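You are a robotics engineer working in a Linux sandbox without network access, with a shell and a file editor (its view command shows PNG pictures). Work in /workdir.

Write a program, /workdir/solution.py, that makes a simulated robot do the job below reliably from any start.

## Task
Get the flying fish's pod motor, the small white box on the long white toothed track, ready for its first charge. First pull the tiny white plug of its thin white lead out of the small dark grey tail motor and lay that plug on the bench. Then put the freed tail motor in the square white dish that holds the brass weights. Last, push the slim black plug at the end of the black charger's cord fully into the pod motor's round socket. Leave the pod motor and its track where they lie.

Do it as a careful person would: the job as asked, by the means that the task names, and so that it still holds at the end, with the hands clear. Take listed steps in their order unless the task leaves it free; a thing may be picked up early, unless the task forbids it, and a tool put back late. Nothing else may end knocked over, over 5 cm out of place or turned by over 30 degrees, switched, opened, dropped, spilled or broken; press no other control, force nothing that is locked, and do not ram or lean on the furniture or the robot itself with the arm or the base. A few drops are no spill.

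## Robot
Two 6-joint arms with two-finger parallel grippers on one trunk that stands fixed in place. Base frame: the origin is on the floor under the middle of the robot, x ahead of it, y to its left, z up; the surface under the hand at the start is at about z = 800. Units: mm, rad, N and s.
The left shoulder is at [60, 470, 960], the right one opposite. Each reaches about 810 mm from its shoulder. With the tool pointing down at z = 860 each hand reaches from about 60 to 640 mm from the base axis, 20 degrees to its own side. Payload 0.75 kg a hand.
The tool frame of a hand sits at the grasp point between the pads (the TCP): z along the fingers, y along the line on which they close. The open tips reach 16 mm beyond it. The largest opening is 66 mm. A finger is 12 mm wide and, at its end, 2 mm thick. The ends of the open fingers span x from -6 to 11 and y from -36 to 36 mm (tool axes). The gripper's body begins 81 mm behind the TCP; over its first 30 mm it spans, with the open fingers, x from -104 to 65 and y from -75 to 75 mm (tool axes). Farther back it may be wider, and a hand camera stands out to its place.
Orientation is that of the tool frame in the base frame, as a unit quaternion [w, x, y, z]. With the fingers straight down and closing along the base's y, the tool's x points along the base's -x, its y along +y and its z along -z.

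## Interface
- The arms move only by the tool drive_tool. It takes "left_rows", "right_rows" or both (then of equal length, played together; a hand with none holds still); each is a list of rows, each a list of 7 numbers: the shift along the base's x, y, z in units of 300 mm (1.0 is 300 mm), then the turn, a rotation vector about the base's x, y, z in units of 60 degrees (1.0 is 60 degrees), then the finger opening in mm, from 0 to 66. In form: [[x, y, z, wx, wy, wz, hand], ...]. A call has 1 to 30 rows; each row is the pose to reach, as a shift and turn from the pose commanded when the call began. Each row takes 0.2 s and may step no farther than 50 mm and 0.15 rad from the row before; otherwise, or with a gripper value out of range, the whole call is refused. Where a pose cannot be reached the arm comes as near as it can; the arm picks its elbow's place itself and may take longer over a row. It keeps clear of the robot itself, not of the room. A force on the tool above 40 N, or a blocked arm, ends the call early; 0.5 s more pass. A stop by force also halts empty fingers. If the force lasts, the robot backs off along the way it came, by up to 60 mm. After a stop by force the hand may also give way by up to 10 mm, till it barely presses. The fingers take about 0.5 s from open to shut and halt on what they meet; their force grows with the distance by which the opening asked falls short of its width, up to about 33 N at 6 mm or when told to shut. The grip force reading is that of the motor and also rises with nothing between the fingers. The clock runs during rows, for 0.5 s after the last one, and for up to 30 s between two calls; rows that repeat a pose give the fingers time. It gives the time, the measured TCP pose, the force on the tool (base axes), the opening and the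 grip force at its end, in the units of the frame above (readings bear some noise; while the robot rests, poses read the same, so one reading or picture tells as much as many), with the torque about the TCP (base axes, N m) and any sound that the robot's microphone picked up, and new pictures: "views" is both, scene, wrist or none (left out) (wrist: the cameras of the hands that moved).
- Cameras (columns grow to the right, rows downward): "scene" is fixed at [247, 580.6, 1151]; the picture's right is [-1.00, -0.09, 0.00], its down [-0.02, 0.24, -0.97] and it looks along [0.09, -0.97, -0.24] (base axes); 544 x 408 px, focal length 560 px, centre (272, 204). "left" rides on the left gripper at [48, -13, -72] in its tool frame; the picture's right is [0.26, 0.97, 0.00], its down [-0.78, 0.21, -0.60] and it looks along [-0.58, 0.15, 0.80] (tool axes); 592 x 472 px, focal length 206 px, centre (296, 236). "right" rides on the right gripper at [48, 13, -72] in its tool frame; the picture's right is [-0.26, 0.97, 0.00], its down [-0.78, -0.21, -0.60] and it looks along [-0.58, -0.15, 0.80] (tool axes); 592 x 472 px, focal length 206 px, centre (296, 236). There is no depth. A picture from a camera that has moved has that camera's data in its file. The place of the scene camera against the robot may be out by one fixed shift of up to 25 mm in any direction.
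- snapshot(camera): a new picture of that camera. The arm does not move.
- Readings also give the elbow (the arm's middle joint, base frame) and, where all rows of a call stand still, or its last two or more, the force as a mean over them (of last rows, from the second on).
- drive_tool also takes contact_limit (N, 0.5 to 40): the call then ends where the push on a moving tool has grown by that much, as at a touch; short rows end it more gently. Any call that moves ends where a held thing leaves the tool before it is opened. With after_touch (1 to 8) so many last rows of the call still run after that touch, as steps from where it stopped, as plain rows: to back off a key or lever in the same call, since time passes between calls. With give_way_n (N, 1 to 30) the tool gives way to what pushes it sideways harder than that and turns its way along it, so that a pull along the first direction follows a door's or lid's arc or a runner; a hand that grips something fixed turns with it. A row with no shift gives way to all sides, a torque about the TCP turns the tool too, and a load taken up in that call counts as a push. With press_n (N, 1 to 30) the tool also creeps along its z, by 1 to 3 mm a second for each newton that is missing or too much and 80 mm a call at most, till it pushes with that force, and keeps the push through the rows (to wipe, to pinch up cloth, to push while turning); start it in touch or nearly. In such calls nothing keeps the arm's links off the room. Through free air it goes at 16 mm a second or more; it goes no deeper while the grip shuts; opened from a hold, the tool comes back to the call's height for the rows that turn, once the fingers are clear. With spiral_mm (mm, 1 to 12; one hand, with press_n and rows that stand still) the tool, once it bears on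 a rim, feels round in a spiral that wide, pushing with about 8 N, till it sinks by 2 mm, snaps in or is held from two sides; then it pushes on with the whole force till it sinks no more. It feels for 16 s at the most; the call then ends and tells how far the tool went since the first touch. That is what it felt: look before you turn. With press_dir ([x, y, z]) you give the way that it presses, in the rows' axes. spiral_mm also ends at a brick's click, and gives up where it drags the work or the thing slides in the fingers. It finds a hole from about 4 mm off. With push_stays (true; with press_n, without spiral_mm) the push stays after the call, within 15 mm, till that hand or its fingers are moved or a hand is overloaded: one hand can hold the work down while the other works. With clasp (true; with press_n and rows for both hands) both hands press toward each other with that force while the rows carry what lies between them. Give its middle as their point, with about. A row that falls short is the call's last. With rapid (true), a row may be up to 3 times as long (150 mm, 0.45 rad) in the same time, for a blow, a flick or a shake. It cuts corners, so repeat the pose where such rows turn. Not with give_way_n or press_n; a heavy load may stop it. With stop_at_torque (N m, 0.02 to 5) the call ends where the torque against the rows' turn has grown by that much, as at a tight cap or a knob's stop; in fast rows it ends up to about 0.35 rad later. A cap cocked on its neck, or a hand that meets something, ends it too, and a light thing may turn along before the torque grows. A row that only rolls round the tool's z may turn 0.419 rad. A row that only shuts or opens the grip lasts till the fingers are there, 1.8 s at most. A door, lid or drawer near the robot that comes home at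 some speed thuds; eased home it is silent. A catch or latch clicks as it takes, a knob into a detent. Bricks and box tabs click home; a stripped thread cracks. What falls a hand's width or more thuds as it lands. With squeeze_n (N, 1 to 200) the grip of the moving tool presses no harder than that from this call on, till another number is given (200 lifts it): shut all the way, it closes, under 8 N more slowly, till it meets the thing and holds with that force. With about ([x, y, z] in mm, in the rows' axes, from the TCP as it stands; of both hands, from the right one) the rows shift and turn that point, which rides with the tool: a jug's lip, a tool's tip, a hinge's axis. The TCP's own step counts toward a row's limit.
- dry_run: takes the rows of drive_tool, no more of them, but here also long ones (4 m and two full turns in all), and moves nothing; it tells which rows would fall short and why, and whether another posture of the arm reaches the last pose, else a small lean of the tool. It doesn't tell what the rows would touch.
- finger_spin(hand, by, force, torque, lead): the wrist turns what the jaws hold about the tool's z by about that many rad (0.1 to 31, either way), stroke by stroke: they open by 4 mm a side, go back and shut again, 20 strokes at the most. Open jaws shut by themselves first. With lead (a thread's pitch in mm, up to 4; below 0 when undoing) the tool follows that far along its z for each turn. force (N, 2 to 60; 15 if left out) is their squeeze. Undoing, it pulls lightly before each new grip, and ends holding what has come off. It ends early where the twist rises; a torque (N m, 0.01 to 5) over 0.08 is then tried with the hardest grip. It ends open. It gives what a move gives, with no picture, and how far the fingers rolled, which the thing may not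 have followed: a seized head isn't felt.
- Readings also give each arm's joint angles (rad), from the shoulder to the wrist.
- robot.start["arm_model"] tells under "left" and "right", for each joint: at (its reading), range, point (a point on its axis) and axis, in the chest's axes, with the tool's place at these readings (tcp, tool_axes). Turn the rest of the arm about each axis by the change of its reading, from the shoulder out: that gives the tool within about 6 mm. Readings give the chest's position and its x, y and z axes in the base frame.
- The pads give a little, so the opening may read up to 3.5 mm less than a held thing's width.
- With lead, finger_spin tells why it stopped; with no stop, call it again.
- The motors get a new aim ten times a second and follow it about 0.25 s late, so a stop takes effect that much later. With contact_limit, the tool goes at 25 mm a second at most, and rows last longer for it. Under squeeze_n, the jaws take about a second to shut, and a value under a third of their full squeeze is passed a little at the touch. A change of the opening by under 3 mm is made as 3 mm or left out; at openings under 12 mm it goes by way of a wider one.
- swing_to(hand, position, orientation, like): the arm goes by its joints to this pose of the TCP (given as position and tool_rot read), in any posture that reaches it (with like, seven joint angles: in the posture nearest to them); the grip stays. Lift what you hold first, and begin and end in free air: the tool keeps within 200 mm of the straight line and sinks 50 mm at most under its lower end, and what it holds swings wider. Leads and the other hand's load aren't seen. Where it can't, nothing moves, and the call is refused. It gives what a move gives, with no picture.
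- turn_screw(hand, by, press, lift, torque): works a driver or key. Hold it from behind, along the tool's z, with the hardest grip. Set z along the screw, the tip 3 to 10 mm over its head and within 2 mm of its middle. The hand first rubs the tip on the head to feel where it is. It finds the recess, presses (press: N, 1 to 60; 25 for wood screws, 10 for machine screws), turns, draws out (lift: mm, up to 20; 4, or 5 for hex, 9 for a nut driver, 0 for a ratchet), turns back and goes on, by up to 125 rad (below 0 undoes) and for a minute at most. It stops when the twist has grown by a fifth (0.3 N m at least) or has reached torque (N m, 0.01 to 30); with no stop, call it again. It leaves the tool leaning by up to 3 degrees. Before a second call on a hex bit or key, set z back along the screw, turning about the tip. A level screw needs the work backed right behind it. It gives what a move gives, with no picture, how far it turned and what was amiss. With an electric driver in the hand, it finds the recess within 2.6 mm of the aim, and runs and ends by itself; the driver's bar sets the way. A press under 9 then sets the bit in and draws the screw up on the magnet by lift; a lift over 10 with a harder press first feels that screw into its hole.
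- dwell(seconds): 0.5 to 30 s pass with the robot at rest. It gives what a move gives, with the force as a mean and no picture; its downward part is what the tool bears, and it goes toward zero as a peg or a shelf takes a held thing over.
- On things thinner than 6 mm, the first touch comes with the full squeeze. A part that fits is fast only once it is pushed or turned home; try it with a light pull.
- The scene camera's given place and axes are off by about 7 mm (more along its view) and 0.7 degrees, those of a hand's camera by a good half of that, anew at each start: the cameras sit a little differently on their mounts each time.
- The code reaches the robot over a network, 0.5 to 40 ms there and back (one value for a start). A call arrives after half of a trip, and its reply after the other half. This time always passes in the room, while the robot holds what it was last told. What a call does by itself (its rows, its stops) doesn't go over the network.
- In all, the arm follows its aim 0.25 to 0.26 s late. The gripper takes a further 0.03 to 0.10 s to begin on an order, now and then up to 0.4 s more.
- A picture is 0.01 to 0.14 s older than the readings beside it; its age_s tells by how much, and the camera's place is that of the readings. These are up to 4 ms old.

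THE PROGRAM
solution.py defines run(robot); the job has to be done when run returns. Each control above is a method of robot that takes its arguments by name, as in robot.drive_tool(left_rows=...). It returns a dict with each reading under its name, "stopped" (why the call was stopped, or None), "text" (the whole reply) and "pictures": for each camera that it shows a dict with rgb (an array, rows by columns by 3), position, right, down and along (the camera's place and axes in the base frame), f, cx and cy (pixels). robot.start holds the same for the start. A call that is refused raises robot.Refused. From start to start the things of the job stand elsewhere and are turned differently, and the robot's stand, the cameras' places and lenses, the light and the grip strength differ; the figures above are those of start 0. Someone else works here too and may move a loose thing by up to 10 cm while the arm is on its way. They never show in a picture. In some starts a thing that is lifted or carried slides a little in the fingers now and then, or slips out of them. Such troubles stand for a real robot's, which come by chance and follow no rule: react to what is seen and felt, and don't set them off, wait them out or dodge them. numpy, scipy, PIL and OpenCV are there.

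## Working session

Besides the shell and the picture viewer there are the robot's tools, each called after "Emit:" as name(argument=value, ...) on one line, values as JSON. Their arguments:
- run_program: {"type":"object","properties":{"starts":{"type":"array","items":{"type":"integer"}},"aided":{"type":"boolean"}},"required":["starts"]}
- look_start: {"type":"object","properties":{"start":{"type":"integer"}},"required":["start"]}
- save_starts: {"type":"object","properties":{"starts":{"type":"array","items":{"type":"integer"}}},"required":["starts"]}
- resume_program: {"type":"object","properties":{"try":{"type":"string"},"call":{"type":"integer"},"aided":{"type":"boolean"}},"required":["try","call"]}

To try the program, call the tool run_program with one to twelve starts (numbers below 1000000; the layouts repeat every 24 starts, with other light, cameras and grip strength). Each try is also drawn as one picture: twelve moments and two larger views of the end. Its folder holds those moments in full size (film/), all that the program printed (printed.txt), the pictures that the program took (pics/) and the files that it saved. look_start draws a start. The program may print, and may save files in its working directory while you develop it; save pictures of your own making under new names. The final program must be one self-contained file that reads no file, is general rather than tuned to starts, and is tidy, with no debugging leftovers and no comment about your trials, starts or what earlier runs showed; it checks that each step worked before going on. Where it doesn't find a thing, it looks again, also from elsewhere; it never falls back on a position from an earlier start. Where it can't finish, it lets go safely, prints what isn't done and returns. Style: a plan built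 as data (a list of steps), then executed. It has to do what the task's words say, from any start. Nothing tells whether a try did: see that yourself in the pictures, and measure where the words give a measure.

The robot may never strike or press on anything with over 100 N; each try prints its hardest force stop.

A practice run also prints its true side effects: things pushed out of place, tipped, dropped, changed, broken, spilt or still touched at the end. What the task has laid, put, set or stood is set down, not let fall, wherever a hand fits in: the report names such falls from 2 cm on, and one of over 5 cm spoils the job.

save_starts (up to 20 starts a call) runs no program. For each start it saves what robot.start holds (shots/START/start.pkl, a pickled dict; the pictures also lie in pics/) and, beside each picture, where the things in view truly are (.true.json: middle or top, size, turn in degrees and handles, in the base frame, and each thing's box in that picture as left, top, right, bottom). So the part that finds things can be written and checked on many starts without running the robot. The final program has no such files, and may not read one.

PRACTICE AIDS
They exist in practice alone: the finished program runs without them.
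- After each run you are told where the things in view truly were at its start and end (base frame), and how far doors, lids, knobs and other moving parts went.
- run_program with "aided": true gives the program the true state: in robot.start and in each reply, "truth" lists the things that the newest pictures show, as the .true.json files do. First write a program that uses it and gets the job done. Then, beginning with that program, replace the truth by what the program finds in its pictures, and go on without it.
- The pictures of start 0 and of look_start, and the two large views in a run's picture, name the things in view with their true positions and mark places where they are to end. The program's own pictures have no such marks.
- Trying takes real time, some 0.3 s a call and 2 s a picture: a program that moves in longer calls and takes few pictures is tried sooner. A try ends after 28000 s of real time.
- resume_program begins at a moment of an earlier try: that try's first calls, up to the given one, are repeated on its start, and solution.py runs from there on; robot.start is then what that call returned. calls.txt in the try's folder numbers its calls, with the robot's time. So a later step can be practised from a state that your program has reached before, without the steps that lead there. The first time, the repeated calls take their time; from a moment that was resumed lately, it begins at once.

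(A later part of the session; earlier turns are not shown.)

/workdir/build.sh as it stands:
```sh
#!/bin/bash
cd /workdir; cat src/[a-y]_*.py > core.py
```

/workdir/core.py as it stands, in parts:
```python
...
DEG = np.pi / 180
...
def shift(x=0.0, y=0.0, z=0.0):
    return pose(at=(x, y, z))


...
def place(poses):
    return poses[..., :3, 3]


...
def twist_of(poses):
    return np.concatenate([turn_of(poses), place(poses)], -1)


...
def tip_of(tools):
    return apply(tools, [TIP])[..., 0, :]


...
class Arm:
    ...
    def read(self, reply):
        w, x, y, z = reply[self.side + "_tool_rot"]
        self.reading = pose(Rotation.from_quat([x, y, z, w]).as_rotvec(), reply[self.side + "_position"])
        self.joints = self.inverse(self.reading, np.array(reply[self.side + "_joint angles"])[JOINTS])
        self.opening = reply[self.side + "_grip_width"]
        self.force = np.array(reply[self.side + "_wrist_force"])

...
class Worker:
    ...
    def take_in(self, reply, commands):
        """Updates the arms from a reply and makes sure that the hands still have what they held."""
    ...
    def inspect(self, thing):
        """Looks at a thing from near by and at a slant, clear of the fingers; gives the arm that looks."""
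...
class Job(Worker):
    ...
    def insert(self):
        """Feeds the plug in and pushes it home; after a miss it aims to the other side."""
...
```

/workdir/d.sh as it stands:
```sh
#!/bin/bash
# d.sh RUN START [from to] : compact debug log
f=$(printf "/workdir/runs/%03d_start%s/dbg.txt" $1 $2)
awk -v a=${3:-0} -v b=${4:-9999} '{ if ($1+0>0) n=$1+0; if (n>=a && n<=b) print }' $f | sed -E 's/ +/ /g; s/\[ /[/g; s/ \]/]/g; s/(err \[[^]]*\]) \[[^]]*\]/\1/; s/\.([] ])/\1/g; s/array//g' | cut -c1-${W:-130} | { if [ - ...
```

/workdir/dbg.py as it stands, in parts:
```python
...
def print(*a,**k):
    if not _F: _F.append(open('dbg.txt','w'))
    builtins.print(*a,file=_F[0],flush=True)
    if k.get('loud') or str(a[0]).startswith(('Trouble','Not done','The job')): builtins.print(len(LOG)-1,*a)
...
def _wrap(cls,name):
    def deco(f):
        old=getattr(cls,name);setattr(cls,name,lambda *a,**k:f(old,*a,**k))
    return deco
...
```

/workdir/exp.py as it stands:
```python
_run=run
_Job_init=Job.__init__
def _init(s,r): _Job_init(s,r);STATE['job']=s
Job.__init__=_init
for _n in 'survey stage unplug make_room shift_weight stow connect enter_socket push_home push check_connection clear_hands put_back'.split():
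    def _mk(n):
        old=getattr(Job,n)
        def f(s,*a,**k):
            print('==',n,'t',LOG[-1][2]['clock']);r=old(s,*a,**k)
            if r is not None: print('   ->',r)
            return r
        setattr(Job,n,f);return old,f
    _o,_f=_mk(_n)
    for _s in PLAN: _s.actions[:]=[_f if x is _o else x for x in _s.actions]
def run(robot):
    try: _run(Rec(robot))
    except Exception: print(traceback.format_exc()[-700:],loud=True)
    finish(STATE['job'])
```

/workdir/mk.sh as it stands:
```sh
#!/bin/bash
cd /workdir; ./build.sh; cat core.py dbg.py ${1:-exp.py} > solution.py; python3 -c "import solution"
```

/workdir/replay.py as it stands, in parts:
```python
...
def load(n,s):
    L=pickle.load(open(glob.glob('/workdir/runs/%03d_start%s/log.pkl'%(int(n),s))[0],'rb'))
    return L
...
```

Emit:
run_program(starts=[44,46,41,45,42,26])

```text
start 44: the program ran to its end; ended at 381 s after 223 calls; force stops 0; side effects: none; picture: runs/025_start44/film.png
truly, at the start (base frame, mm): tail motor middle [490.0, -80.0, 813.0], turned 0.0 degrees; parts dish middle [492.0, 117.0, 811.0], turned 108.0 degrees; charger plug middle [370.0, -211.0, 805.0], turned 0.0 degrees; pod motor middle [354.0, 26.0, 823.0], turned 0.0 degrees; toothed track middle [350.0, 25.0, 802.0], slid to -0.0 (shut -130.0, open 140.0); brass ballast weight middle [473.0, 111.0, 811.0], turned 108.0 degrees; brass ballast weight middle [486.0, 136.0, 811.0], turned 108.0 degrees; brass ballast weight middle [517.0, 104.0, 811.0], turned 108.0 degrees; battery lid catch middle [493.0, 227.0, 832.0], slid to 0.0 (shut 0.0, open 7.0); rocker arm middle [490.0, -80.0, 840.0], turned to 0.0 degrees (shut 0.0, open 35.0); battery lid middle [496.0, 260.0, 829.0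], turned to -0.0 degrees (shut 0.0, open 105.0); dive key middle [536.0, 227.0, 829.0], slid to -0.0 (shut 0.0, open 2.0); remote power switch middle [527.0, 264.0, 831.0], slid to 0.0 (shut 0.0, open 8.0); climb key middle [559.0, 227.0, 829.0], slid to -0.0 (shut 0.0, open 2.0); tail lead middle [521.0, -63.0, 804.0]; remote control middle [530.0, 260.0, 814.0], turned -90.0 degrees
truly, at the end (base frame, mm): tail motor middle [472.0, 107.0, 817.0], turned 19.0 degrees; parts dish middle [495.0, 114.0, 811.0], turned 108.0 degrees; charger plug middle [345.0, -12.0, 830.0], turned 0.0 degrees; pod motor middle [356.0, 25.0, 823.0], turned 0.0 degrees; charger cord middle [347.0, -307.0, 805.0]; battery lid middle [496.0, 260.0, 829.0], turned to -0.0 degrees (shut 0.0, open 105.0); battery lid catch middle [493.0, 227.0, 832.0], slid to 0.0 (shut 0.0, open 7.0); remote power switch middle [527.0, 264.0, 831.0], slid to 0.0 (shut 0.0, open 8.0); rocker arm middle [472.0, 107.0, 844.0], turned to 0.0 degrees (shut 0.0, open 35.0); pod power switch middle [349.0, 32.0, 843.0], slid to -0.0 (shut 0.0, open 6.0); battery charger middle [509.0, -397.0, 815.0], turned -2.0 degrees; dive key middle [536.0, 227.0, 829.0], slid to -0.0 (shut 0.0, open 2.0); remote control middle [530.0, 260.0, 814.0], turned -90.0 degrees; brass ballast weight middle [489.0, 133.0, 811.0], turned 108.0 degrees; climb key middle [559.0, 227.0, 829.0], slid to -0.0 (shut 0.0, open 2.0); toothed track middle [351.0, 24.0, 802.0], slid to 0.0 (shut -130.0, open 140.0)
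truly, parts that move: toothed track slides from -130 (shut) to 140 (open) mm: -0 at the start, -0 to -0 on the way, 0 at the end; battery lid catch slides from 0 (shut) to 7 (open) mm: 0 at the start, 0 to 0 on the way, 0 at the end; rocker arm turns from 0 (shut) to 35 (open) degrees: 0 at the start, 0 to 0 on the way, 0 at the end; battery lid turns from 0 (shut) to 105 (open) degrees: -0 at the start, -0 to -0 on the way, -0 at the end; dive key slides from 0 (shut) to 2 (open) mm: -0 at the start, -0 to -0 on the way, -0 at the end; remote power switch slides from 0 (shut) to 8 (open) mm: 0 at the start, 0 to 0 on the way, 0 at the end; climb key slides from 0 (shut) to 2 (open) mm: -0 at the start, -0 to -0 on the way, -0 at the end; pod power switch slides from 0 (shut) to 6 (open) mm: 0 at the start, 0 to 0 on the way, -0 at the end
223 The job is done.

start 46: the program ran to its end; ended at 355 s after 209 calls; force stops 0; side effects: none; picture: runs/025_start46/film.png
truly, at the start (base frame, mm): tail motor middle [490.0, -130.0, 813.0], turned 0.0 degrees; parts dish middle [457.0, -13.0, 811.0], turned -177.0 degrees; charger plug middle [370.0, -261.0, 805.0], turned 0.0 degrees; pod motor middle [354.0, -24.0, 823.0], turned 0.0 degrees; toothed track middle [350.0, -25.0, 802.0], slid to -0.0 (shut -130.0, open 140.0); brass ballast weight middle [437.0, -14.0, 811.0], turned -177.0 degrees; brass ballast weight middle [458.0, -33.0, 811.0], turned -177.0 degrees; brass ballast weight middle [476.0, 8.0, 811.0], turned -177.0 degrees; rocker arm middle [490.0, -130.0, 840.0], turned to 0.0 degrees (shut 0.0, open 35.0); battery lid catch middle [493.0, 177.0, 832.0], slid to 0.0 (shut 0.0, open 7.0); battery lid middle [496.0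, 210.0, 829.0], turned to -0.0 degrees (shut 0.0, open 105.0); dive key middle [536.0, 177.0, 829.0], slid to -0.0 (shut 0.0, open 2.0); tail lead middle [523.0, -115.0, 804.0]; climb key middle [559.0, 177.0, 829.0], slid to -0.0 (shut 0.0, open 2.0); charger cord middle [346.0, -399.0, 803.0]; remote control middle [530.0, 210.0, 814.0], turned -90.0 degrees
truly, at the end (base frame, mm): tail motor middle [486.0, -8.0, 817.0], turned 3.0 degrees; parts dish middle [460.0, -10.0, 811.0], turned -177.0 degrees; charger plug middle [347.0, -61.0, 830.0], turned 0.0 degrees; pod motor middle [357.0, -24.0, 823.0], turned 0.0 degrees; charger cord middle [345.0, -355.0, 805.0]; battery lid middle [496.0, 210.0, 829.0], turned to -0.0 degrees (shut 0.0, open 105.0); battery lid catch middle [493.0, 177.0, 832.0], slid to 0.0 (shut 0.0, open 7.0); tail left key middle [548.0, 253.0, 829.0], slid to -0.0 (shut 0.0, open 2.0); tail right key middle [548.0, 231.0, 829.0], slid to -0.0 (shut 0.0, open 2.0); pod power switch middle [350.0, -16.0, 843.0], slid to 0.0 (shut 0.0, open 6.0); remote control middle [530.0, 210.0, 814.0], turned -90.0 degrees; dive key middle [536.0, 177.0, 829.0], slid to -0.0 (shut 0.0, open 2.0); battery charger middle [509.0, -447.0, 815.0], turned -2.0 degrees; channel switch middle [560.0, 206.0, 831.0], slid to 8.0 (shut 0.0, open 8.0); toothed track middle [353.0, -25.0, 802.0], slid to -0.0 (shut -130.0, open 140.0); climb key middle [559.0, 177.0, 829.0], slid to -0.0 (shut 0.0, open 2.0)
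truly, parts that move: toothed track slides from -130 (shut) to 140 (open) mm: -0 at the start, -0 to -0 on the way, -0 at the end; rocker arm turns from 0 (shut) to 35 (open) degrees: 0 at the start, 0 to 0 on the way, -0 at the end; battery lid catch slides from 0 (shut) to 7 (open) mm: 0 at the start, 0 to 0 on the way, 0 at the end; battery lid turns from 0 (shut) to 105 (open) degrees: -0 at the start, -0 to -0 on the way, -0 at the end; dive key slides from 0 (shut) to 2 (open) mm: -0 at the start, -0 to -0 on the way, -0 at the end; climb key slides from 0 (shut) to 2 (open) mm: -0 at the start, -0 to -0 on the way, -0 at the end; channel switch slides from 0 (shut) to 8 (open) mm: 8 at the start, 8 to 8 on the way, 8 at the end; pod power switch slides from 0 (shut) to 6 (open) mm: 0 at the start, 0 to 0 on the way, 0 at the end
209 The job is done.

start 41: the program ran to its end; ended at 363 s after 207 calls; force stops 0; side effects: none; picture: runs/025_start41/film.png
truly, at the start (base frame, mm): tail lead plug middle [490.0, -169.0, 817.0], turned 0.0 degrees; tail motor middle [490.0, -130.0, 813.0], turned 0.0 degrees; parts dish middle [501.0, 26.0, 811.0], turned -70.0 degrees; charger plug middle [370.0, -261.0, 805.0], turned 0.0 degrees; pod motor middle [354.0, -24.0, 823.0], turned 0.0 degrees; toothed track middle [350.0, -25.0, 802.0], slid to -0.0 (shut -130.0, open 140.0); brass ballast weight middle [475.0, 38.0, 811.0], turned -70.0 degrees; battery lid catch middle [493.0, 177.0, 832.0], slid to 0.0 (shut 0.0, open 7.0); brass ballast weight middle [508.0, 7.0, 811.0], turned -70.0 degrees; brass ballast weight middle [520.0, 33.0, 811.0], turned -70.0 degrees; battery lid middle [496.0, 210.0, 829.0], turned to -0.0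 degrees (shut 0.0, open 105.0); dive key middle [536.0, 177.0, 829.0], slid to -0.0 (shut 0.0, open 2.0); rocker arm middle [490.0, -130.0, 840.0], turned to 0.0 degrees (shut 0.0, open 35.0); climb key middle [559.0, 177.0, 829.0], slid to -0.0 (shut 0.0, open 2.0); remote control middle [530.0, 210.0, 814.0], turned -90.0 degrees; tail right key middle [548.0, 231.0, 829.0], slid to -0.0 (shut 0.0, open 2.0)
truly, at the end (base frame, mm): tail motor middle [479.0, 17.0, 817.0], turned 21.0 degrees; parts dish middle [503.0, 25.0, 811.0], turned -70.0 degrees; charger plug middle [346.0, -61.0, 830.0], turned 1.0 degrees; pod motor middle [356.0, -24.0, 823.0], turned 0.0 degrees; charger cord middle [344.0, -356.0, 805.0]; battery lid middle [496.0, 210.0, 829.0], turned to -0.0 degrees (shut 0.0, open 105.0); battery lid catch middle [493.0, 177.0, 832.0], slid to 0.0 (shut 0.0, open 7.0); pod power switch middle [349.0, -16.0, 843.0], slid to 0.0 (shut 0.0, open 6.0); remote control middle [530.0, 210.0, 814.0], turned -90.0 degrees; dive key middle [536.0, 177.0, 829.0], slid to -0.0 (shut 0.0, open 2.0); battery charger middle [509.0, -447.0, 815.0], turned -2.0 degrees; toothed track middle [352.0, -25.0, 802.0], slid to -0.2 (shut -130.0, open 140.0); climb key middle [559.0, 177.0, 829.0], slid to -0.0 (shut 0.0, open 2.0); tail lead middle [504.0, -116.0, 803.0]; rocker arm middle [479.0, 17.0, 844.0], turned to 0.0 degrees (shut 0.0, open 35.0); brass ballast weight middle [501.0, 45.0, 811.0], turned -70.0 degrees
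truly, parts that move: toothed track slides from -130 (shut) to 140 (open) mm: -0 at the start, -0.2 to 0.1 on the way, -0.2 at the end; battery lid catch slides from 0 (shut) to 7 (open) mm: 0 at the start, 0 to 0 on the way, 0 at the end; battery lid turns from 0 (shut) to 105 (open) degrees: -0 at the start, -0 to -0 on the way, -0 at the end; dive key slides from 0 (shut) to 2 (open) mm: -0 at the start, -0 to -0 on the way, -0 at the end; rocker arm turns from 0 (shut) to 35 (open) degrees: 0 at the start, 0 to 0 on the way, 0 at the end; climb key slides from 0 (shut) to 2 (open) mm: -0 at the start, -0 to -0 on the way, -0 at the end; tail right key slides from 0 (shut) to 2 (open) mm: -0 at the start, -0 to -0 on the way, -0 at the end; pod power switch slides from 0 (shut) to 6 (open) mm: 0 at the start, 0 to 0 on the way, 0 at the end
207 The job is done.

start 45: the program ran to its end; ended at 370 s after 230 calls; force stops 0; side effects: none; picture: runs/025_start45/film.png
truly, at the start (base frame, mm): tail lead plug middle [490.0, -169.0, 817.0], turned 0.0 degrees; tail motor middle [490.0, -130.0, 813.0], turned 0.0 degrees; parts dish middle [484.0, 80.0, 811.0], turned 92.0 degrees; charger plug middle [370.0, -261.0, 805.0], turned 0.0 degrees; pod motor middle [354.0, -24.0, 823.0], turned 0.0 degrees; toothed track middle [350.0, -25.0, 802.0], slid to -0.0 (shut -130.0, open 140.0); rocker arm middle [490.0, -130.0, 840.0], turned to -0.0 degrees (shut 0.0, open 35.0); charger cord middle [346.0, -399.0, 803.0]; battery charger middle [509.0, -447.0, 815.0], turned -2.0 degrees; brass ballast weight middle [464.0, 79.0, 811.0], turned 92.0 degrees; brass ballast weight middle [483.0, 100.0, 811.0], turned 92.0 degrees; tail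 lead middle [520.0, -113.0, 804.0]; brass ballast weight middle [505.0, 61.0, 811.0], turned 92.0 degrees; battery lid catch middle [493.0, 177.0, 832.0], slid to 0.0 (shut 0.0, open 7.0); battery lid middle [496.0, 210.0, 829.0], turned to -0.0 degrees (shut 0.0, open 105.0); dive key middle [536.0, 177.0, 829.0], slid to -0.0 (shut 0.0, open 2.0)
truly, at the end (base frame, mm): tail motor middle [458.0, 77.0, 817.0], turned 2.0 degrees; parts dish middle [481.0, 78.0, 811.0], turned 92.0 degrees; charger plug middle [345.0, -61.0, 830.0], turned 0.0 degrees; pod motor middle [355.0, -23.0, 823.0], turned 0.0 degrees; charger cord middle [346.0, -355.0, 805.0]; battery lid middle [496.0, 210.0, 829.0], turned to -0.0 degrees (shut 0.0, open 105.0); battery lid catch middle [493.0, 177.0, 832.0], slid to 0.0 (shut 0.0, open 7.0); remote power switch middle [527.0, 214.0, 831.0], slid to 0.0 (shut 0.0, open 8.0); rocker arm middle [458.0, 77.0, 844.0], turned to 0.0 degrees (shut 0.0, open 35.0); pod power switch middle [348.0, -16.0, 843.0], slid to 0.0 (shut 0.0, open 6.0); tail right key middle [548.0, 231.0, 829.0], slid to -0.0 (shut 0.0, open 2.0); remote control middle [530.0, 210.0, 814.0], turned -90.0 degrees; dive key middle [536.0, 177.0, 829.0], slid to -0.0 (shut 0.0, open 2.0); battery charger middle [509.0, -447.0, 815.0], turned -2.0 degrees; brass ballast weight middle [482.0, 98.0, 811.0], turned 92.0 degrees; channel switch middle [560.0, 206.0, 831.0], slid to 8.0 (shut 0.0, open 8.0)
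truly, parts that move: toothed track slides from -130 (shut) to 140 (open) mm: -0 at the start, -0 to -0 on the way, -0 at the end; rocker arm turns from 0 (shut) to 35 (open) degrees: -0 at the start, -0 to -0 on the way, 0 at the end; battery lid catch slides from 0 (shut) to 7 (open) mm: 0 at the start, 0 to 0 on the way, 0 at the end; battery lid turns from 0 (shut) to 105 (open) degrees: -0 at the start, -0 to -0 on the way, -0 at the end; dive key slides from 0 (shut) to 2 (open) mm: -0 at the start, -0 to -0 on the way, -0 at the end; climb key slides from 0 (shut) to 2 (open) mm: -0 at the start, -0 to -0 on the way, -0 at the end; remote power switch slides from 0 (shut) to 8 (open) mm: 0 at the start, 0 to 0 on the way, 0 at the end; pod power switch slides from 0 (shut) to 6 (open) mm: 0 at the start, 0 to 0 on the way, 0 at the end
230 The job is done.

start 42: the program ran to its end; ended at 372 s after 238 calls; force stops 0; side effects: none; picture: runs/025_start42/film.png
truly, at the start (base frame, mm): tail motor middle [490.0, -80.0, 813.0], turned 0.0 degrees; parts dish middle [447.0, 119.0, 811.0], turned -176.0 degrees; charger plug middle [370.0, -211.0, 805.0], turned 0.0 degrees; pod motor middle [354.0, 26.0, 823.0], turned 0.0 degrees; pod power switch middle [347.0, 34.0, 843.0], slid to 0.0 (shut 0.0, open 6.0); toothed track middle [350.0, 25.0, 802.0], slid to -0.0 (shut -130.0, open 140.0); brass ballast weight middle [427.0, 118.0, 811.0], turned -176.0 degrees; brass ballast weight middle [448.0, 99.0, 811.0], turned -176.0 degrees; brass ballast weight middle [466.0, 140.0, 811.0], turned -176.0 degrees; rocker arm middle [490.0, -80.0, 840.0], turned to -0.0 degrees (shut 0.0, open 35.0); battery lid catch middle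 [493.0, 227.0, 832.0], slid to 0.0 (shut 0.0, open 7.0); charger cord middle [346.0, -349.0, 803.0]; battery lid middle [496.0, 260.0, 829.0], turned to -0.0 degrees (shut 0.0, open 105.0); dive key middle [536.0, 227.0, 829.0], slid to -0.0 (shut 0.0, open 2.0); tail lead middle [520.0, -63.0, 804.0]; climb key middle [559.0, 227.0, 829.0], slid to -0.0 (shut 0.0, open 2.0)
truly, at the end (base frame, mm): tail motor middle [424.0, 116.0, 817.0], turned 4.0 degrees; parts dish middle [449.0, 117.0, 811.0], turned -176.0 degrees; charger plug middle [346.0, -12.0, 830.0], turned 0.0 degrees; pod motor middle [357.0, 26.0, 823.0], turned 0.0 degrees; charger cord middle [345.0, -306.0, 805.0]; rocker arm middle [424.0, 116.0, 844.0], turned to 0.0 degrees (shut 0.0, open 35.0); battery lid middle [496.0, 260.0, 829.0], turned to -0.0 degrees (shut 0.0, open 105.0); battery lid catch middle [493.0, 227.0, 832.0], slid to 0.0 (shut 0.0, open 7.0); battery charger middle [509.0, -397.0, 815.0], turned -2.0 degrees; brass ballast weight middle [467.0, 139.0, 811.0], turned -176.0 degrees; brass ballast weight middle [451.0, 121.0, 811.0], turned -176.0 degrees; pod power switch middle [350.0, 33.0, 843.0], slid to -0.0 (shut 0.0, open 6.0); dive key middle [536.0, 227.0, 829.0], slid to -0.0 (shut 0.0, open 2.0); remote control middle [530.0, 260.0, 814.0], turned -90.0 degrees; brass ballast weight middle [450.0, 98.0, 811.0], turned -176.0 degrees; toothed track middle [353.0, 24.0, 802.0], slid to 0.0 (shut -130.0, open 140.0)
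truly, parts that move: pod power switch slides from 0 (shut) to 6 (open) mm: 0 at the start, 0 to 0 on the way, -0 at the end; toothed track slides from -130 (shut) to 140 (open) mm: -0 at the start, -0 to -0 on the way, 0 at the end; rocker arm turns from 0 (shut) to 35 (open) degrees: -0 at the start, -0 to -0 on the way, 0 at the end; battery lid catch slides from 0 (shut) to 7 (open) mm: 0 at the start, 0 to 0 on the way, 0 at the end; battery lid turns from 0 (shut) to 105 (open) degrees: -0 at the start, -0 to -0 on the way, -0 at the end; dive key slides from 0 (shut) to 2 (open) mm: -0 at the start, -0 to -0 on the way, -0 at the end; climb key slides from 0 (shut) to 2 (open) mm: -0 at the start, -0 to -0 on the way, -0 at the end; remote power switch slides from 0 (shut) to 8 (open) mm: 0 at the start, 0 to 0 on the way, 0 at the end
238 The job is done.

start 26: the program ran to its end; ended at 338 s after 198 calls; force stops 0; side effects: none; picture: runs/025_start26/film.png
truly, at the start (base frame, mm): tail motor middle [540.0, -80.0, 813.0], turned 0.0 degrees; parts dish middle [540.0, 112.0, 811.0], turned -74.0 degrees; charger plug middle [420.0, -211.0, 805.0], turned 0.0 degrees; pod motor middle [404.0, 26.0, 823.0], turned 0.0 degrees; toothed track middle [400.0, 25.0, 802.0], slid to -0.0 (shut -130.0, open 140.0); brass ballast weight middle [515.0, 126.0, 811.0], turned -74.0 degrees; brass ballast weight middle [546.0, 93.0, 811.0], turned -74.0 degrees; rocker arm middle [540.0, -80.0, 840.0], turned to 0.0 degrees (shut 0.0, open 35.0); brass ballast weight middle [559.0, 118.0, 811.0], turned -74.0 degrees; battery lid catch middle [543.0, 227.0, 832.0], slid to 0.0 (shut 0.0, open 7.0); charger cord middle [396.0,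 -349.0, 803.0]; battery lid middle [546.0, 260.0, 829.0], turned to -0.0 degrees (shut 0.0, open 105.0); tail lead middle [571.0, -61.0, 804.0]; dive key middle [586.0, 227.0, 829.0], slid to -0.0 (shut 0.0, open 2.0); climb key middle [609.0, 227.0, 829.0], slid to -0.0 (shut 0.0, open 2.0); remote control middle [580.0, 260.0, 814.0], turned -90.0 degrees
truly, at the end (base frame, mm): tail motor middle [519.0, 103.0, 817.0], turned 17.0 degrees; parts dish middle [545.0, 111.0, 811.0], turned -73.0 degrees; charger plug middle [398.0, -11.0, 830.0], turned 0.0 degrees; pod motor middle [408.0, 26.0, 823.0], turned 0.0 degrees; charger cord middle [395.0, -306.0, 805.0]; battery lid catch middle [543.0, 227.0, 832.0], slid to 0.0 (shut 0.0, open 7.0); battery lid middle [546.0, 260.0, 829.0], turned to -0.0 degrees (shut 0.0, open 105.0); pod power switch middle [401.0, 33.0, 843.0], slid to 0.0 (shut 0.0, open 6.0); rocker arm middle [519.0, 103.0, 844.0], turned to 0.0 degrees (shut 0.0, open 35.0); battery charger middle [559.0, -397.0, 815.0], turned -2.0 degrees; toothed track middle [404.0, 25.0, 802.0], slid to -0.0 (shut -130.0, open 140.0); dive key middle [586.0, 227.0, 829.0], slid to -0.0 (shut 0.0, open 2.0); remote control middle [580.0, 260.0, 814.0], turned -90.0 degrees; tail right key middle [598.0, 281.0, 829.0], slid to -0.0 (shut 0.0, open 2.0); tail left key middle [598.0, 303.0, 829.0], slid to -0.0 (shut 0.0, open 2.0); climb key middle [609.0, 227.0, 829.0], slid to -0.0 (shut 0.0, open 2.0)
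truly, parts that move: toothed track slides from -130 (shut) to 140 (open) mm: -0 at the start, -0 to -0 on the way, -0 at the end; rocker arm turns from 0 (shut) to 35 (open) degrees: 0 at the start, 0 to 0 on the way, 0 at the end; battery lid catch slides from 0 (shut) to 7 (open) mm: 0 at the start, 0 to 0 on the way, 0 at the end; battery lid turns from 0 (shut) to 105 (open) degrees: -0 at the start, -0 to -0 on the way, -0 at the end; dive key slides from 0 (shut) to 2 (open) mm: -0 at the start, -0 to -0 on the way, -0 at the end; climb key slides from 0 (shut) to 2 (open) mm: -0 at the start, -0 to -0 on the way, -0 at the end; pod power switch slides from 0 (shut) to 6 (open) mm: 0 at the start, 0 to 0 on the way, 0 at the end; tail right key slides from 0 (shut) to 2 (open) mm: -0 at the start, -0 to -0 on the way, -0 at the end
198 The job is done.
```

```bash
cd /workdir; cat > ins.sh <<'E'
#!/bin/bash
# ins.sh RUN : insertion summary
for d in runs/$(printf %03d $1)_start*; do s=${d##*start}; echo -n "S$s "; Q=1 W=90 ./d.sh $1 $s | sed -n '/== enter_socket/,$p' | grep -E 'REL|==|snap|Trouble' | awk '/REL/{gsub(/ REL /,"");sub(/\] \[.*/,"]");last=$0;n++;next} /== (push|enter_socket|check_connection|clear_hands) /{if(n)printf "%dx%s ",n,last;n=0;printf "<%s> ",substr($2,1,5);next} /snap/{printf "SNAP "} /Trouble/{printf "TROUBLE "}' | cut -c1-300; echo; done | grep .
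E
chmod +x ins.sh; ./ins.sh 25; cat > t21.py <<'E'
import glob,pickle,sys,re
from core import *
for d in sorted(glob.glob('runs/0%s_start*'%sys.argv[1])):
    L=pickle.load(open(d+'/log.pkl','rb'));o=''
    for i,(n,kw,e) in enumerate(L):
        for t in e.get('tracks',[]):
            if t['held']==t['side'] and t['at'] is not None:
                x=twist_of(inv(t['guess'])@t['at'])
                if norm(x[3:])>2.2 or norm(x[:3])>4*DEG: o+=' [%d %s %.1fmm %.1fd q%.2f]'%(i,t['name'][:4],norm(x[3:]),norm(x[:3])/DEG,t['q'])
    if o: print(d[5:],o)
E
python3 t21.py '2[2-5]'; grep -h -c ' X' runs/025*/dbg.txt | tr '\n' ' '
```

```text
S26 <enter> 3x[-0.1 2.9 -0.4] <push> SNAP <check> <clear> 
S41 <enter> 3x[0.1 2.1 -0] <push> SNAP <check> <clear> 
S42 <enter> 4x[-0 2.1 -0.3] <push> SNAP <check> <clear> 
S44 <enter> 4x[0.1 1.9 -0.6] <push> SNAP <check> <clear> 
S45 <enter> 8x[-0.1 2.1 -1.7] <push> SNAP <check> <clear> 
S46 <enter> 3x[-0.8 -0.3 -1.9] <enter> 4x[-0.1 2.5 -0.1] <push> SNAP <check> <clear> 
022_start2  [19 tail 3.8mm 0.5d q0.64] [166 char 2.9mm 0.9d q0.58]
022_start5  [25 tail 2.5mm 0.9d q0.67] [297 char 3.4mm 0.6d q0.35] [298 char 4.4mm 11.5d q0.65] [358 char 2.9mm 0.7d q0.33] [359 char 4.6mm 6.4d q0.52] [395 char 3.4mm 2.2d q0.45]
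024_start17  [200 char 7.9mm 1.1d q0.45]
024_start21  [23 tail 2.8mm 1.2d q0.64] [189 char 3.5mm 1.1d q0.49] [201 char 9.4mm 2.0d q0.48]
024_start22  [20 tail 2.8mm 1.2d q0.65]
025_start44  [171 char 3.2mm 0.9d q0.70]
025_start45  [152 char 3.6mm 1.3d q0.60]
0 0 0 0 1 0 
```

```bash
cd /workdir
cat > faults.py <<'E'

_fault=[None]
def _drop(job,arm,wide=10):
    print('Trouble INJECT drop',tip_of(arm.tool));k=arm.side+'_rows'
    job.robot.drive_tool(views='none',**{k:[[0.]*6+[arm.opening+wide]]*5})
    job.take_in(job.robot.drive_tool(views='none',**{k:[[0.]*6+[0.]]*5}),{arm:arm.command})
def _once(name):
    if name in _fault[0]: _fault[0].remove(name);return True
def _phase():
    import inspect;return [f.function for f in inspect.stack(0)]
@_wrap(Worker,'carry')
def _(old,s,t,goal,lift):
    P=_phase()
    if 'stow' in P and _once('motor_mid') or 'connect' in P and _once('plug_mid'):
        g=goal.copy();g[:3,3]=(place(goal)+place(t.at))/2;old(s,t,g,lift);_drop(s,t.holder)
    old(s,t,goal,lift)
    if 'stage' in P and _once('motor_stage') or 'stow' in P and _once('motor_dish') or 'connect' in P and _once('plug_50'): _drop(s,t.holder)
@_wrap(Job,'enter_socket')
def _(old,s,t):
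    if _once('plug_14'): _drop(s,s.right)
    return old(s,t)
@_wrap(Worker,'lower')
def _(old,s,a,t):
    if 'shift_weight' in _phase() and _once('weight'): _drop(s,a,6)
    return old(s,a,t)
def _move(t,d): print('Trouble INJECT moved',t.name);t.local=shift(*d)@t.local
@_wrap(Worker,'reach')
def _(old,s,a,t,*r,**k):
    P=_phase()
    if 'stage' in P and _once('mv_motor'): _move(t,(-30,-70))
    if 'unplug' in P and _once('mv_motor2'): _move(t,(10,-25))
    if 'shift_weight' in P and _once('mv_dish'): _move(t,(20,-40))
    if 'stow' in P and _once('mv_dish2'): _move(s.dish,(10,60))
    if t is s.plug and _once('mv_plug'): _move(t,(30,-40))
    return old(s,a,t,*r,**k)
_run2=run
def run(robot):
    p=np.array(robot.start['left_position']+robot.start['right_position']);k=min(SIG,key=lambda k:norm(p-SIG[k]));_fault[0]=list(FAULTS.get(k,[]));print('Trouble INJECT',k,_fault[0])
    _run2(robot)
E
cat > mkf.py <<'E'
import sys,pickle,os
F=eval(sys.argv[1]);S={}
for k in F:
    s=pickle.load(open('shots/%d/start.pkl'%k,'rb'));S[k]=list(s['left_position'])+list(s['right_position'])
open('exp_f.py','w').write(open('exp.py').read()+'\nFAULTS=%r\nSIG=%r\n'%(F,S)+open('faults.py').read());os.system('./mk.sh exp_f.py')
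E
python3 mkf.py "{0:['motor_stage','plug_50'],1:['motor_mid','plug_14'],3:['motor_dish','plug_mid'],4:['mv_motor','mv_dish','mv_plug'],6:['mv_motor2','mv_dish2','weight']}"
```

```text
(no output)
```

Emit:
run_program(starts=[0,1,3,4,6], aided=true)

```text
start 0: the program ran to its end; ended at 474 s after 258 calls; force stops 0; side effects: none; picture: runs/026_start0/film.png
truly, at the start (base frame, mm): tail motor middle [490.0, -130.0, 813.0], turned 0.0 degrees; parts dish middle [459.0, -18.0, 811.0], turned 95.0 degrees; charger plug middle [370.0, -261.0, 805.0], turned 0.0 degrees; pod motor middle [354.0, -24.0, 823.0], turned 0.0 degrees; toothed track middle [350.0, -25.0, 802.0], slid to -0.0 (shut -130.0, open 140.0); brass ballast weight middle [439.0, -20.0, 811.0], turned 95.0 degrees; brass ballast weight middle [457.0, 2.0, 811.0], turned 95.0 degrees; brass ballast weight middle [481.0, -36.0, 811.0], turned 95.0 degrees; rocker arm middle [490.0, -130.0, 840.0], turned to 0.0 degrees (shut 0.0, open 35.0); battery lid catch middle [493.0, 177.0, 832.0], slid to 0.0 (shut 0.0, open 7.0); charger cord middle [346.0, -399.0, 803.0]; battery lid middle [496.0, 210.0, 829.0], turned to -0.0 degrees (shut 0.0, open 105.0); dive key middle [536.0, 177.0, 829.0], slid to -0.0 (shut 0.0, open 2.0); tail lead middle [524.0, -117.0, 804.0]; climb key middle [559.0, 177.0, 829.0], slid to -0.0 (shut 0.0, open 2.0); remote control middle [530.0, 210.0, 814.0], turned -90.0 degrees
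truly, at the end (base frame, mm): tail lead plug middle [467.0, -167.0, 803.0], turned 38.0 degrees; tail motor middle [489.0, -11.0, 817.0], turned 6.0 degrees; parts dish middle [461.0, -16.0, 811.0], turned 96.0 degrees; charger plug middle [358.0, -46.0, 830.0], turned -1.0 degrees; pod motor middle [370.0, -9.0, 823.0], turned -1.0 degrees; charger cord middle [350.0, -346.0, 805.0]; remote control middle [530.0, 210.0, 814.0], turned -90.0 degrees; pod power switch middle [363.0, -1.0, 843.0], slid to 0.0 (shut 0.0, open 6.0); battery charger middle [509.0, -447.0, 815.0], turned -2.0 degrees; dive key middle [536.0, 177.0, 829.0], slid to -0.0 (shut 0.0, open 2.0); toothed track middle [366.0, -10.0, 802.0], slid to -0.0 (shut -130.0, open 140.0); climb key middle [559.0, 177.0, 829.0], slid to -0.0 (shut 0.0, open 2.0); brass ballast weight middle [459.0, -36.0, 811.0], turned 95.0 degrees; tail lead middle [526.0, -108.0, 803.0]; brass ballast weight middle [441.0, -18.0, 811.0], turned 96.0 degrees; rocker arm middle [489.0, -11.0, 844.0], turned to -0.2 degrees (shut 0.0, open 35.0)
truly, parts that move: toothed track slides from -130 (shut) to 140 (open) mm: -0 at the start, -0 to -0 on the way, -0 at the end; rocker arm turns from 0 (shut) to 35 (open) degrees: 0 at the start, -0.2 to 0 on the way, -0.2 at the end; battery lid catch slides from 0 (shut) to 7 (open) mm: 0 at the start, 0 to 0 on the way, 0 at the end; battery lid turns from 0 (shut) to 105 (open) degrees: -0 at the start, -0 to -0 on the way, -0 at the end; dive key slides from 0 (shut) to 2 (open) mm: -0 at the start, -0 to -0 on the way, -0 at the end; climb key slides from 0 (shut) to 2 (open) mm: -0 at the start, -0 to -0 on the way, -0 at the end; tail right key slides from 0 (shut)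 to 2 (open) mm: -0 at the start, -0 to -0 on the way, -0 at the end; pod power switch slides from 0 (shut) to 6 (open) mm: 0 at the start, 0 to 0 on the way, 0 at the end
-1 Trouble INJECT 0 ['motor_stage', 'plug_50']
17 Trouble INJECT drop [ 404.8 -115.1  830.8]
19 Trouble on the way to pull the lead's plug out of the tail motor and lay it on the bench: the tail motor has slipped out of the fingers
152 Trouble INJECT drop [ 341.9 -124.8  829. ]
154 Trouble on the way to push the charger's plug into the pod motor's socket: the charger plug has slipped out of the fingers
176 Trouble on the way to push the charger's plug into the pod motor's socket: something is in the way of the right hand
191 Trouble on the way to push the charger's plug into the pod motor's socket: something is in the way of the right hand
258 The job is done.

start 1: the program ran to its end; ended at 514 s after 207 calls; force stops 0; side effects: none; picture: runs/026_start1/film.png
truly, at the start (base frame, mm): tail motor middle [490.0, -80.0, 813.0], turned 0.0 degrees; parts dish middle [458.0, 76.0, 811.0], turned -76.0 degrees; charger plug middle [370.0, -211.0, 805.0], turned 0.0 degrees; pod motor middle [354.0, 26.0, 823.0], turned 0.0 degrees; toothed track middle [350.0, 25.0, 802.0], slid to -0.0 (shut -130.0, open 140.0); brass ballast weight middle [434.0, 91.0, 811.0], turned -76.0 degrees; brass ballast weight middle [463.0, 57.0, 811.0], turned -76.0 degrees; brass ballast weight middle [477.0, 81.0, 811.0], turned -76.0 degrees; rocker arm middle [490.0, -80.0, 840.0], turned to 0.0 degrees (shut 0.0, open 35.0); charger cord middle [346.0, -349.0, 803.0]; battery lid catch middle [493.0, 227.0, 832.0], slid to 0.0 (shut 0.0, open 7.0); battery lid middle [496.0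, 260.0, 829.0], turned to -0.0 degrees (shut 0.0, open 105.0); dive key middle [536.0, 227.0, 829.0], slid to -0.0 (shut 0.0, open 2.0); tail lead middle [521.0, -62.0, 804.0]; climb key middle [559.0, 227.0, 829.0], slid to -0.0 (shut 0.0, open 2.0); remote control middle [530.0, 260.0, 814.0], turned -90.0 degrees
truly, at the end (base frame, mm): tail lead plug middle [494.0, -135.0, 803.0], turned 13.0 degrees; tail motor middle [459.0, -4.0, 826.0], turned 13.0 degrees; parts dish middle [459.0, 74.0, 811.0], turned -76.0 degrees; charger plug middle [370.0, -211.0, 805.0], turned 0.0 degrees; pod motor middle [354.0, 26.0, 823.0], turned 0.0 degrees; charger cord middle [346.0, -349.0, 803.0]; battery lid middle [496.0, 260.0, 829.0], turned to -0.0 degrees (shut 0.0, open 105.0); battery lid catch middle [493.0, 227.0, 832.0], slid to 0.0 (shut 0.0, open 7.0); battery charger middle [509.0, -397.0, 815.0], turned -2.0 degrees; pod power switch middle [347.0, 34.0, 843.0], slid to 0.0 (shut 0.0, open 6.0); dive key middle [536.0, 227.0, 829.0], slid to -0.0 (shut 0.0, open 2.0); remote control middle [530.0, 260.0, 814.0], turned -90.0 degrees; tail right key middle [548.0, 281.0, 829.0], slid to -0.0 (shut 0.0, open 2.0); tail left key middle [548.0, 303.0, 829.0], slid to -0.0 (shut 0.0, open 2.0); brass ballast weight middle [458.0, 93.0, 811.0], turned -76.0 degrees; climb key middle [559.0, 227.0, 829.0], slid to -0.0 (shut 0.0, open 2.0)
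truly, parts that move: toothed track slides from -130 (shut) to 140 (open) mm: -0 at the start, -0 to -0 on the way, 0 at the end; rocker arm turns from 0 (shut) to 35 (open) degrees: 0 at the start, 0 to 0.8 on the way, 0.8 at the end; battery lid catch slides from 0 (shut) to 7 (open) mm: 0 at the start, 0 to 0 on the way, 0 at the end; battery lid turns from 0 (shut) to 105 (open) degrees: -0 at the start, -0 to -0 on the way, -0 at the end; dive key slides from 0 (shut) to 2 (open) mm: -0 at the start, -0 to -0 on the way, -0 at the end; climb key slides from 0 (shut) to 2 (open) mm: -0 at the start, -0 to -0 on the way, -0 at the end; tail right key slides from 0 (shut) to 2 (open) mm: -0 at the start, -0 to -0 on the way, -0 at the end; pod power switch slides from 0 (shut) to 6 (open) mm: 0 at the start, 0 to 0 on the way, 0 at the end
-1 Trouble INJECT 1 ['motor_mid', 'plug_14']
143 Trouble INJECT drop [453.9   7.  846.5]
145 Trouble on the way to put the tail motor in the dish: the tail motor has slipped out of the fingers
162 Trouble on the way to put the tail motor in the dish: the tail motor is not to be seen
177 Trouble on the way to put the tail motor in the dish: the tail motor is not to be seen
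191 Trouble on the way to put the tail motor in the dish: the tail motor is not to be seen
205 Trouble on the way to put the tail motor in the dish: the tail motor is not to be seen
207 Not done: put the tail motor in the dish
207 Not done: push the charger's plug into the pod motor's socket

start 3: the program ran to its end; ended at 490 s after 279 calls; force stops 0; side effects: tail motor was let fall 2 cm into its place; picture: runs/026_start3/film.png
truly, at the start (base frame, mm): tail motor middle [490.0, -130.0, 813.0], turned 0.0 degrees; parts dish middle [494.0, 79.0, 811.0], turned 80.0 degrees; charger plug middle [370.0, -261.0, 805.0], turned 0.0 degrees; pod motor middle [354.0, -24.0, 823.0], turned 0.0 degrees; pod power switch middle [347.0, -16.0, 843.0], slid to 0.0 (shut 0.0, open 6.0); toothed track middle [350.0, -25.0, 802.0], slid to -0.0 (shut -130.0, open 140.0); brass ballast weight middle [474.0, 83.0, 811.0], turned 80.0 degrees; rocker arm middle [490.0, -130.0, 840.0], turned to 0.0 degrees (shut 0.0, open 35.0); brass ballast weight middle [498.0, 99.0, 811.0], turned 80.0 degrees; brass ballast weight middle [510.0, 56.0, 811.0], turned 80.0 degrees; battery lid catch middle [493.0, 177.0, 832.0], slid to 0.0 (shut 0.0, open 7.0); charger cord middle [346.0, -399.0, 803.0]; battery lid middle [496.0, 210.0, 829.0], turned to -0.0 degrees (shut 0.0, open 105.0); dive key middle [536.0, 177.0, 829.0], slid to -0.0 (shut 0.0, open 2.0); tail lead middle [524.0, -111.0, 804.0]; climb key middle [559.0, 177.0, 829.0], slid to -0.0 (shut 0.0, open 2.0)
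truly, at the end (base frame, mm): tail motor middle [468.0, 84.0, 817.0], turned -10.0 degrees; parts dish middle [494.0, 79.0, 811.0], turned 80.0 degrees; charger plug middle [319.0, -52.0, 830.0], turned 11.0 degrees; pod motor middle [323.0, -13.0, 823.0], turned 10.0 degrees; charger cord middle [342.0, -353.0, 805.0]; battery lid middle [496.0, 210.0, 829.0], turned to -0.0 degrees (shut 0.0, open 105.0); battery lid catch middle [493.0, 177.0, 832.0], slid to 0.0 (shut 0.0, open 7.0); pod power switch middle [315.0, -8.0, 843.0], slid to 0.0 (shut 0.0, open 6.0); rocker arm middle [468.0, 84.0, 844.0], turned to -0.0 degrees (shut 0.0, open 35.0); remote control middle [530.0, 210.0, 814.0], turned -90.0 degrees; dive key middle [536.0, 177.0, 829.0], slid to -0.0 (shut 0.0, open 2.0); toothed track middle [319.0, -15.0, 802.0], slid to 0.0 (shut -130.0, open 140.0); battery charger middle [509.0, -447.0, 815.0], turned -2.0 degrees; climb key middle [559.0, 177.0, 829.0], slid to -0.0 (shut 0.0, open 2.0); tail lead middle [517.0, -96.0, 803.0]; brass ballast weight middle [496.0, 74.0, 811.0], turned 80.0 degrees
truly, parts that move: pod power switch slides from 0 (shut) to 6 (open) mm: 0 at the start, 0 to 0 on the way, 0 at the end; toothed track slides from -130 (shut) to 140 (open) mm: -0 at the start, -0 to -0 on the way, 0 at the end; rocker arm turns from 0 (shut) to 35 (open) degrees: 0 at the start, 0 to 0 on the way, -0 at the end; battery lid catch slides from 0 (shut) to 7 (open) mm: 0 at the start, 0 to 0 on the way, 0 at the end; battery lid turns from 0 (shut) to 105 (open) degrees: -0 at the start, -0 to -0 on the way, -0 at the end; dive key slides from 0 (shut) to 2 (open) mm: -0 at the start, -0 to -0 on the way, -0 at the end; climb key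 slides from 0 (shut) to 2 (open) mm: -0 at the start, -0 to -0 on the way, -0 at the end; remote power switch slides from 0 (shut) to 8 (open) mm: 0 at the start, 0 to 0 on the way, 0 at the end
-1 Trouble INJECT 3 ['motor_dish', 'plug_mid']
128 Trouble INJECT drop [467.7  80.8 844.7]
130 Trouble on the way to put the tail motor in the dish: the tail motor has slipped out of the fingers
153 Trouble INJECT drop [ 358.2 -192.9  820. ]
155 Trouble on the way to push the charger's plug into the pod motor's socket: the charger plug has slipped out of the fingers
185 Trouble on the way to push the charger's plug into the pod motor's socket: the charger plug has slipped out of the fingers
279 The job is done.

start 4: the program ran to its end; ended at 493 s after 269 calls; force stops 0; side effects: none; picture: runs/026_start4/film.png
truly, at the start (base frame, mm): tail motor middle [490.0, -80.0, 813.0], turned 0.0 degrees; parts dish middle [460.0, 104.0, 811.0], turned 52.0 degrees; charger plug middle [370.0, -211.0, 805.0], turned 0.0 degrees; pod motor middle [354.0, 26.0, 823.0], turned 0.0 degrees; charger cord middle [346.0, -349.0, 803.0]; brass ballast weight middle [444.0, 116.0, 811.0], turned 52.0 degrees; toothed track middle [350.0, 25.0, 802.0], slid to -0.0 (shut -130.0, open 140.0); brass ballast weight middle [464.0, 76.0, 811.0], turned 52.0 degrees; brass ballast weight middle [472.0, 120.0, 811.0], turned 52.0 degrees; battery lid catch middle [493.0, 227.0, 832.0], slid to 0.0 (shut 0.0, open 7.0); battery charger middle [509.0, -397.0, 815.0], turned -2.0 degrees; rocker arm middle [490.0, -80.0, 840.0], turned to -0.0 degrees (shut 0.0, open 35.0); battery lid middle [496.0, 260.0, 829.0], turned to -0.0 degrees (shut 0.0, open 105.0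); dive key middle [536.0, 227.0, 829.0], slid to -0.0 (shut 0.0, open 2.0); climb key middle [559.0, 227.0, 829.0], slid to -0.0 (shut 0.0, open 2.0); remote control middle [530.0, 260.0, 814.0], turned -90.0 degrees
truly, at the end (base frame, mm): tail motor middle [481.0, 85.0, 817.0], turned -37.0 degrees; parts dish middle [462.0, 100.0, 811.0], turned 52.0 degrees; charger plug middle [346.0, -10.0, 830.0], turned 0.0 degrees; pod motor middle [357.0, 28.0, 823.0], turned 0.0 degrees; charger cord middle [345.0, -304.0, 805.0]; battery lid middle [496.0, 260.0, 829.0], turned to -0.0 degrees (shut 0.0, open 105.0); battery lid catch middle [493.0, 227.0, 832.0], slid to 0.0 (shut 0.0, open 7.0); pod power switch middle [350.0, 35.0, 843.0], slid to 0.0 (shut 0.0, open 6.0); brass ballast weight middle [446.0, 113.0, 811.0], turned 52.0 degrees; remote control middle [530.0, 260.0, 814.0], turned -90.0 degrees; brass ballast weight middle [474.0, 116.0, 811.0], turned 52.0 degrees; brass ballast weight middle [447.0, 87.0, 811.0], turned 53.0 degrees; rocker arm middle [481.0, 85.0, 844.0], turned to 0.0 degrees (shut 0.0, open 35.0); toothed track middle [353.0, 26.0, 802.0], slid to 0.3 (shut -130.0, open 140.0); tail lead middle [525.0, -61.0, 803.0]; instruction leaflet middle [590.0, 490.0, 800.0], its own corners [[478.0, 554.0, 800.0], [493.0, 404.0, 800.0], [702.0, 426.0, 800.0], [687.0, 576.0, 800.0]], 100% lying open
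truly, parts that move: toothed track slides from -130 (shut) to 140 (open) mm: -0 at the start, -0 to 0.3 on the way, 0.3 at the end; battery lid catch slides from 0 (shut) to 7 (open) mm: 0 at the start, 0 to 0 on the way, 0 at the end; rocker arm turns from 0 (shut) to 35 (open) degrees: -0 at the start, -0 to -0 on the way, 0 at the end; battery lid turns from 0 (shut) to 105 (open) degrees: -0 at the start, -0 to -0 on the way, -0 at the end; dive key slides from 0 (shut) to 2 (open) mm: -0 at the start, -0 to -0 on the way, -0 at the end; climb key slides from 0 (shut) to 2 (open) mm: -0 at the start, -0 to -0 on the way, -0 at the end; tail right key slides from 0 (shut) to 2 (open) mm: -0 at the start, -0 to -0 on the way, -0 at the end; pod power switch slides from 0 (shut) to 6 (open) mm: 0 at the start, 0 to 0 on the way, 0 at the end
-1 Trouble INJECT 4 ['mv_motor', 'mv_dish', 'mv_plug']
7 Trouble INJECT moved tail motor
11 Trouble on the way to pull the lead's plug out of the tail motor and lay it on the bench: the tail motor is not to be seen
91 Trouble INJECT moved dish
96 Trouble on the way to put the tail motor in the dish: the dish is not to be seen
166 Trouble INJECT moved charger plug
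170 Trouble on the way to push the charger's plug into the pod motor's socket: the charger plug is not to be seen
269 The job is done.

start 6: the program ran to its end; ended at 576 s after 253 calls; force stops 0; side effects: ballast tipped; parts dish was pushed out of place; lid catch was changed; picture: runs/026_start6/film.png
truly, at the start (base frame, mm): tail motor middle [490.0, -130.0, 813.0], turned 0.0 degrees; parts dish middle [488.0, 77.0, 811.0], turned 174.0 degrees; charger plug middle [370.0, -261.0, 805.0], turned 0.0 degrees; pod motor middle [354.0, -24.0, 823.0], turned 0.0 degrees; toothed track middle [350.0, -25.0, 802.0], slid to -0.0 (shut -130.0, open 140.0); brass ballast weight middle [468.0, 79.0, 811.0], turned 174.0 degrees; brass ballast weight middle [486.0, 57.0, 811.0], turned 174.0 degrees; battery lid catch middle [493.0, 177.0, 832.0], slid to 0.0 (shut 0.0, open 7.0); brass ballast weight middle [510.0, 95.0, 811.0], turned 174.0 degrees; battery lid middle [496.0, 210.0, 829.0], turned to -0.0 degrees (shut 0.0, open 105.0); dive key middle [536.0, 177.0, 829.0], slid to -0.0 (shut 0.0, open 2.0); climb key middle [559.0, 177.0, 829.0], slid to -0.0 (shut 0.0, open 2.0); rocker arm middle [490.0, -130.0, 840.0], turned to 0.0 degrees (shut 0.0, open 35.0); remote control middle [530.0, 210.0, 814.0], turned -90.0 degrees; tail right key middle [548.0, 231.0, 829.0], slid to -0.0 (shut 0.0, open 2.0); tail left key middle [548.0, 253.0, 829.0], slid to -0.0 (shut 0.0, open 2.0)
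truly, at the end (base frame, mm): tail lead plug middle [477.0, -129.0, 803.0], turned 7.0 degrees; tail motor middle [456.0, -58.0, 826.0], turned 11.0 degrees; parts dish middle [473.0, -47.0, 811.0], turned -168.0 degrees; charger plug middle [370.0, -261.0, 805.0], turned 0.0 degrees; pod motor middle [354.0, -24.0, 823.0], turned 0.0 degrees; charger cord middle [346.0, -399.0, 803.0]; battery lid middle [495.0, 211.0, 829.0], turned to -0.0 degrees (shut 0.0, open 105.0); battery lid catch middle [492.0, 171.0, 832.0], slid to 7.0 (shut 0.0, open 7.0); pod power switch middle [347.0, -16.0, 843.0], slid to 0.0 (shut 0.0, open 6.0); rocker arm middle [454.0, -51.0, 852.0], turned to 0.0 degrees (shut 0.0, open 35.0); remote control middle [529.0, 211.0, 814.0], turned -90.0 degrees; dive key middle [535.0, 178.0, 829.0], slid to -0.0 (shut 0.0, open 2.0); battery charger middle [509.0, -447.0, 815.0], turned -2.0 degrees; toothed track middle [350.0, -25.0, 802.0], slid to -0.0 (shut -130.0, open 140.0); climb key middle [558.0, 178.0, 829.0], slid to -0.0 (shut 0.0, open 2.0); tail lead middle [524.0, -111.0, 803.0]
truly, parts that move: toothed track slides from -130 (shut) to 140 (open) mm: -0 at the start, -0 to -0 on the way, -0 at the end; battery lid catch slides from 0 (shut) to 7 (open) mm: 0 at the start, 0 to 7 on the way, 7 at the end; battery lid turns from 0 (shut) to 105 (open) degrees: -0 at the start, -0 to -0 on the way, -0 at the end; dive key slides from 0 (shut) to 2 (open) mm: -0 at the start, -0 to -0 on the way, -0 at the end; climb key slides from 0 (shut) to 2 (open) mm: -0 at the start, -0 to -0 on the way, -0 at the end; rocker arm turns from 0 (shut) to 35 (open) degrees: 0 at the start, 0 to 0 on the way, 0 at the end; tail right key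 slides from 0 (shut) to 2 (open) mm: -0 at the start, -0 to -0 on the way, -0 at the end; tail left key slides from 0 (shut) to 2 (open) mm: -0 at the start, -0 to -0 on the way, -0 at the end
-1 Trouble INJECT 6 ['mv_motor2', 'mv_dish2', 'weight']
32 Trouble INJECT moved tail motor
59 Trouble on the way to pull the lead's plug out of the tail motor and lay it on the bench: the tail motor is not to be seen
134 Trouble INJECT drop [490.1  75.8 818.6]
145 Trouble INJECT moved dish
169 Trouble on the way to put the tail motor in the dish: the dish is not to be seen
194 Trouble on the way to put the tail motor in the dish: the tail motor is not to be seen
223 Trouble on the way to put the tail motor in the dish: the tail motor is not to be seen
237 Trouble on the way to put the tail motor in the dish: the tail motor is not to be seen
251 Trouble on the way to put the tail motor in the dish: the tail motor is not to be seen
253 Not done: put the tail motor in the dish
253 Not done: push the charger's plug into the pod motor's socket
```

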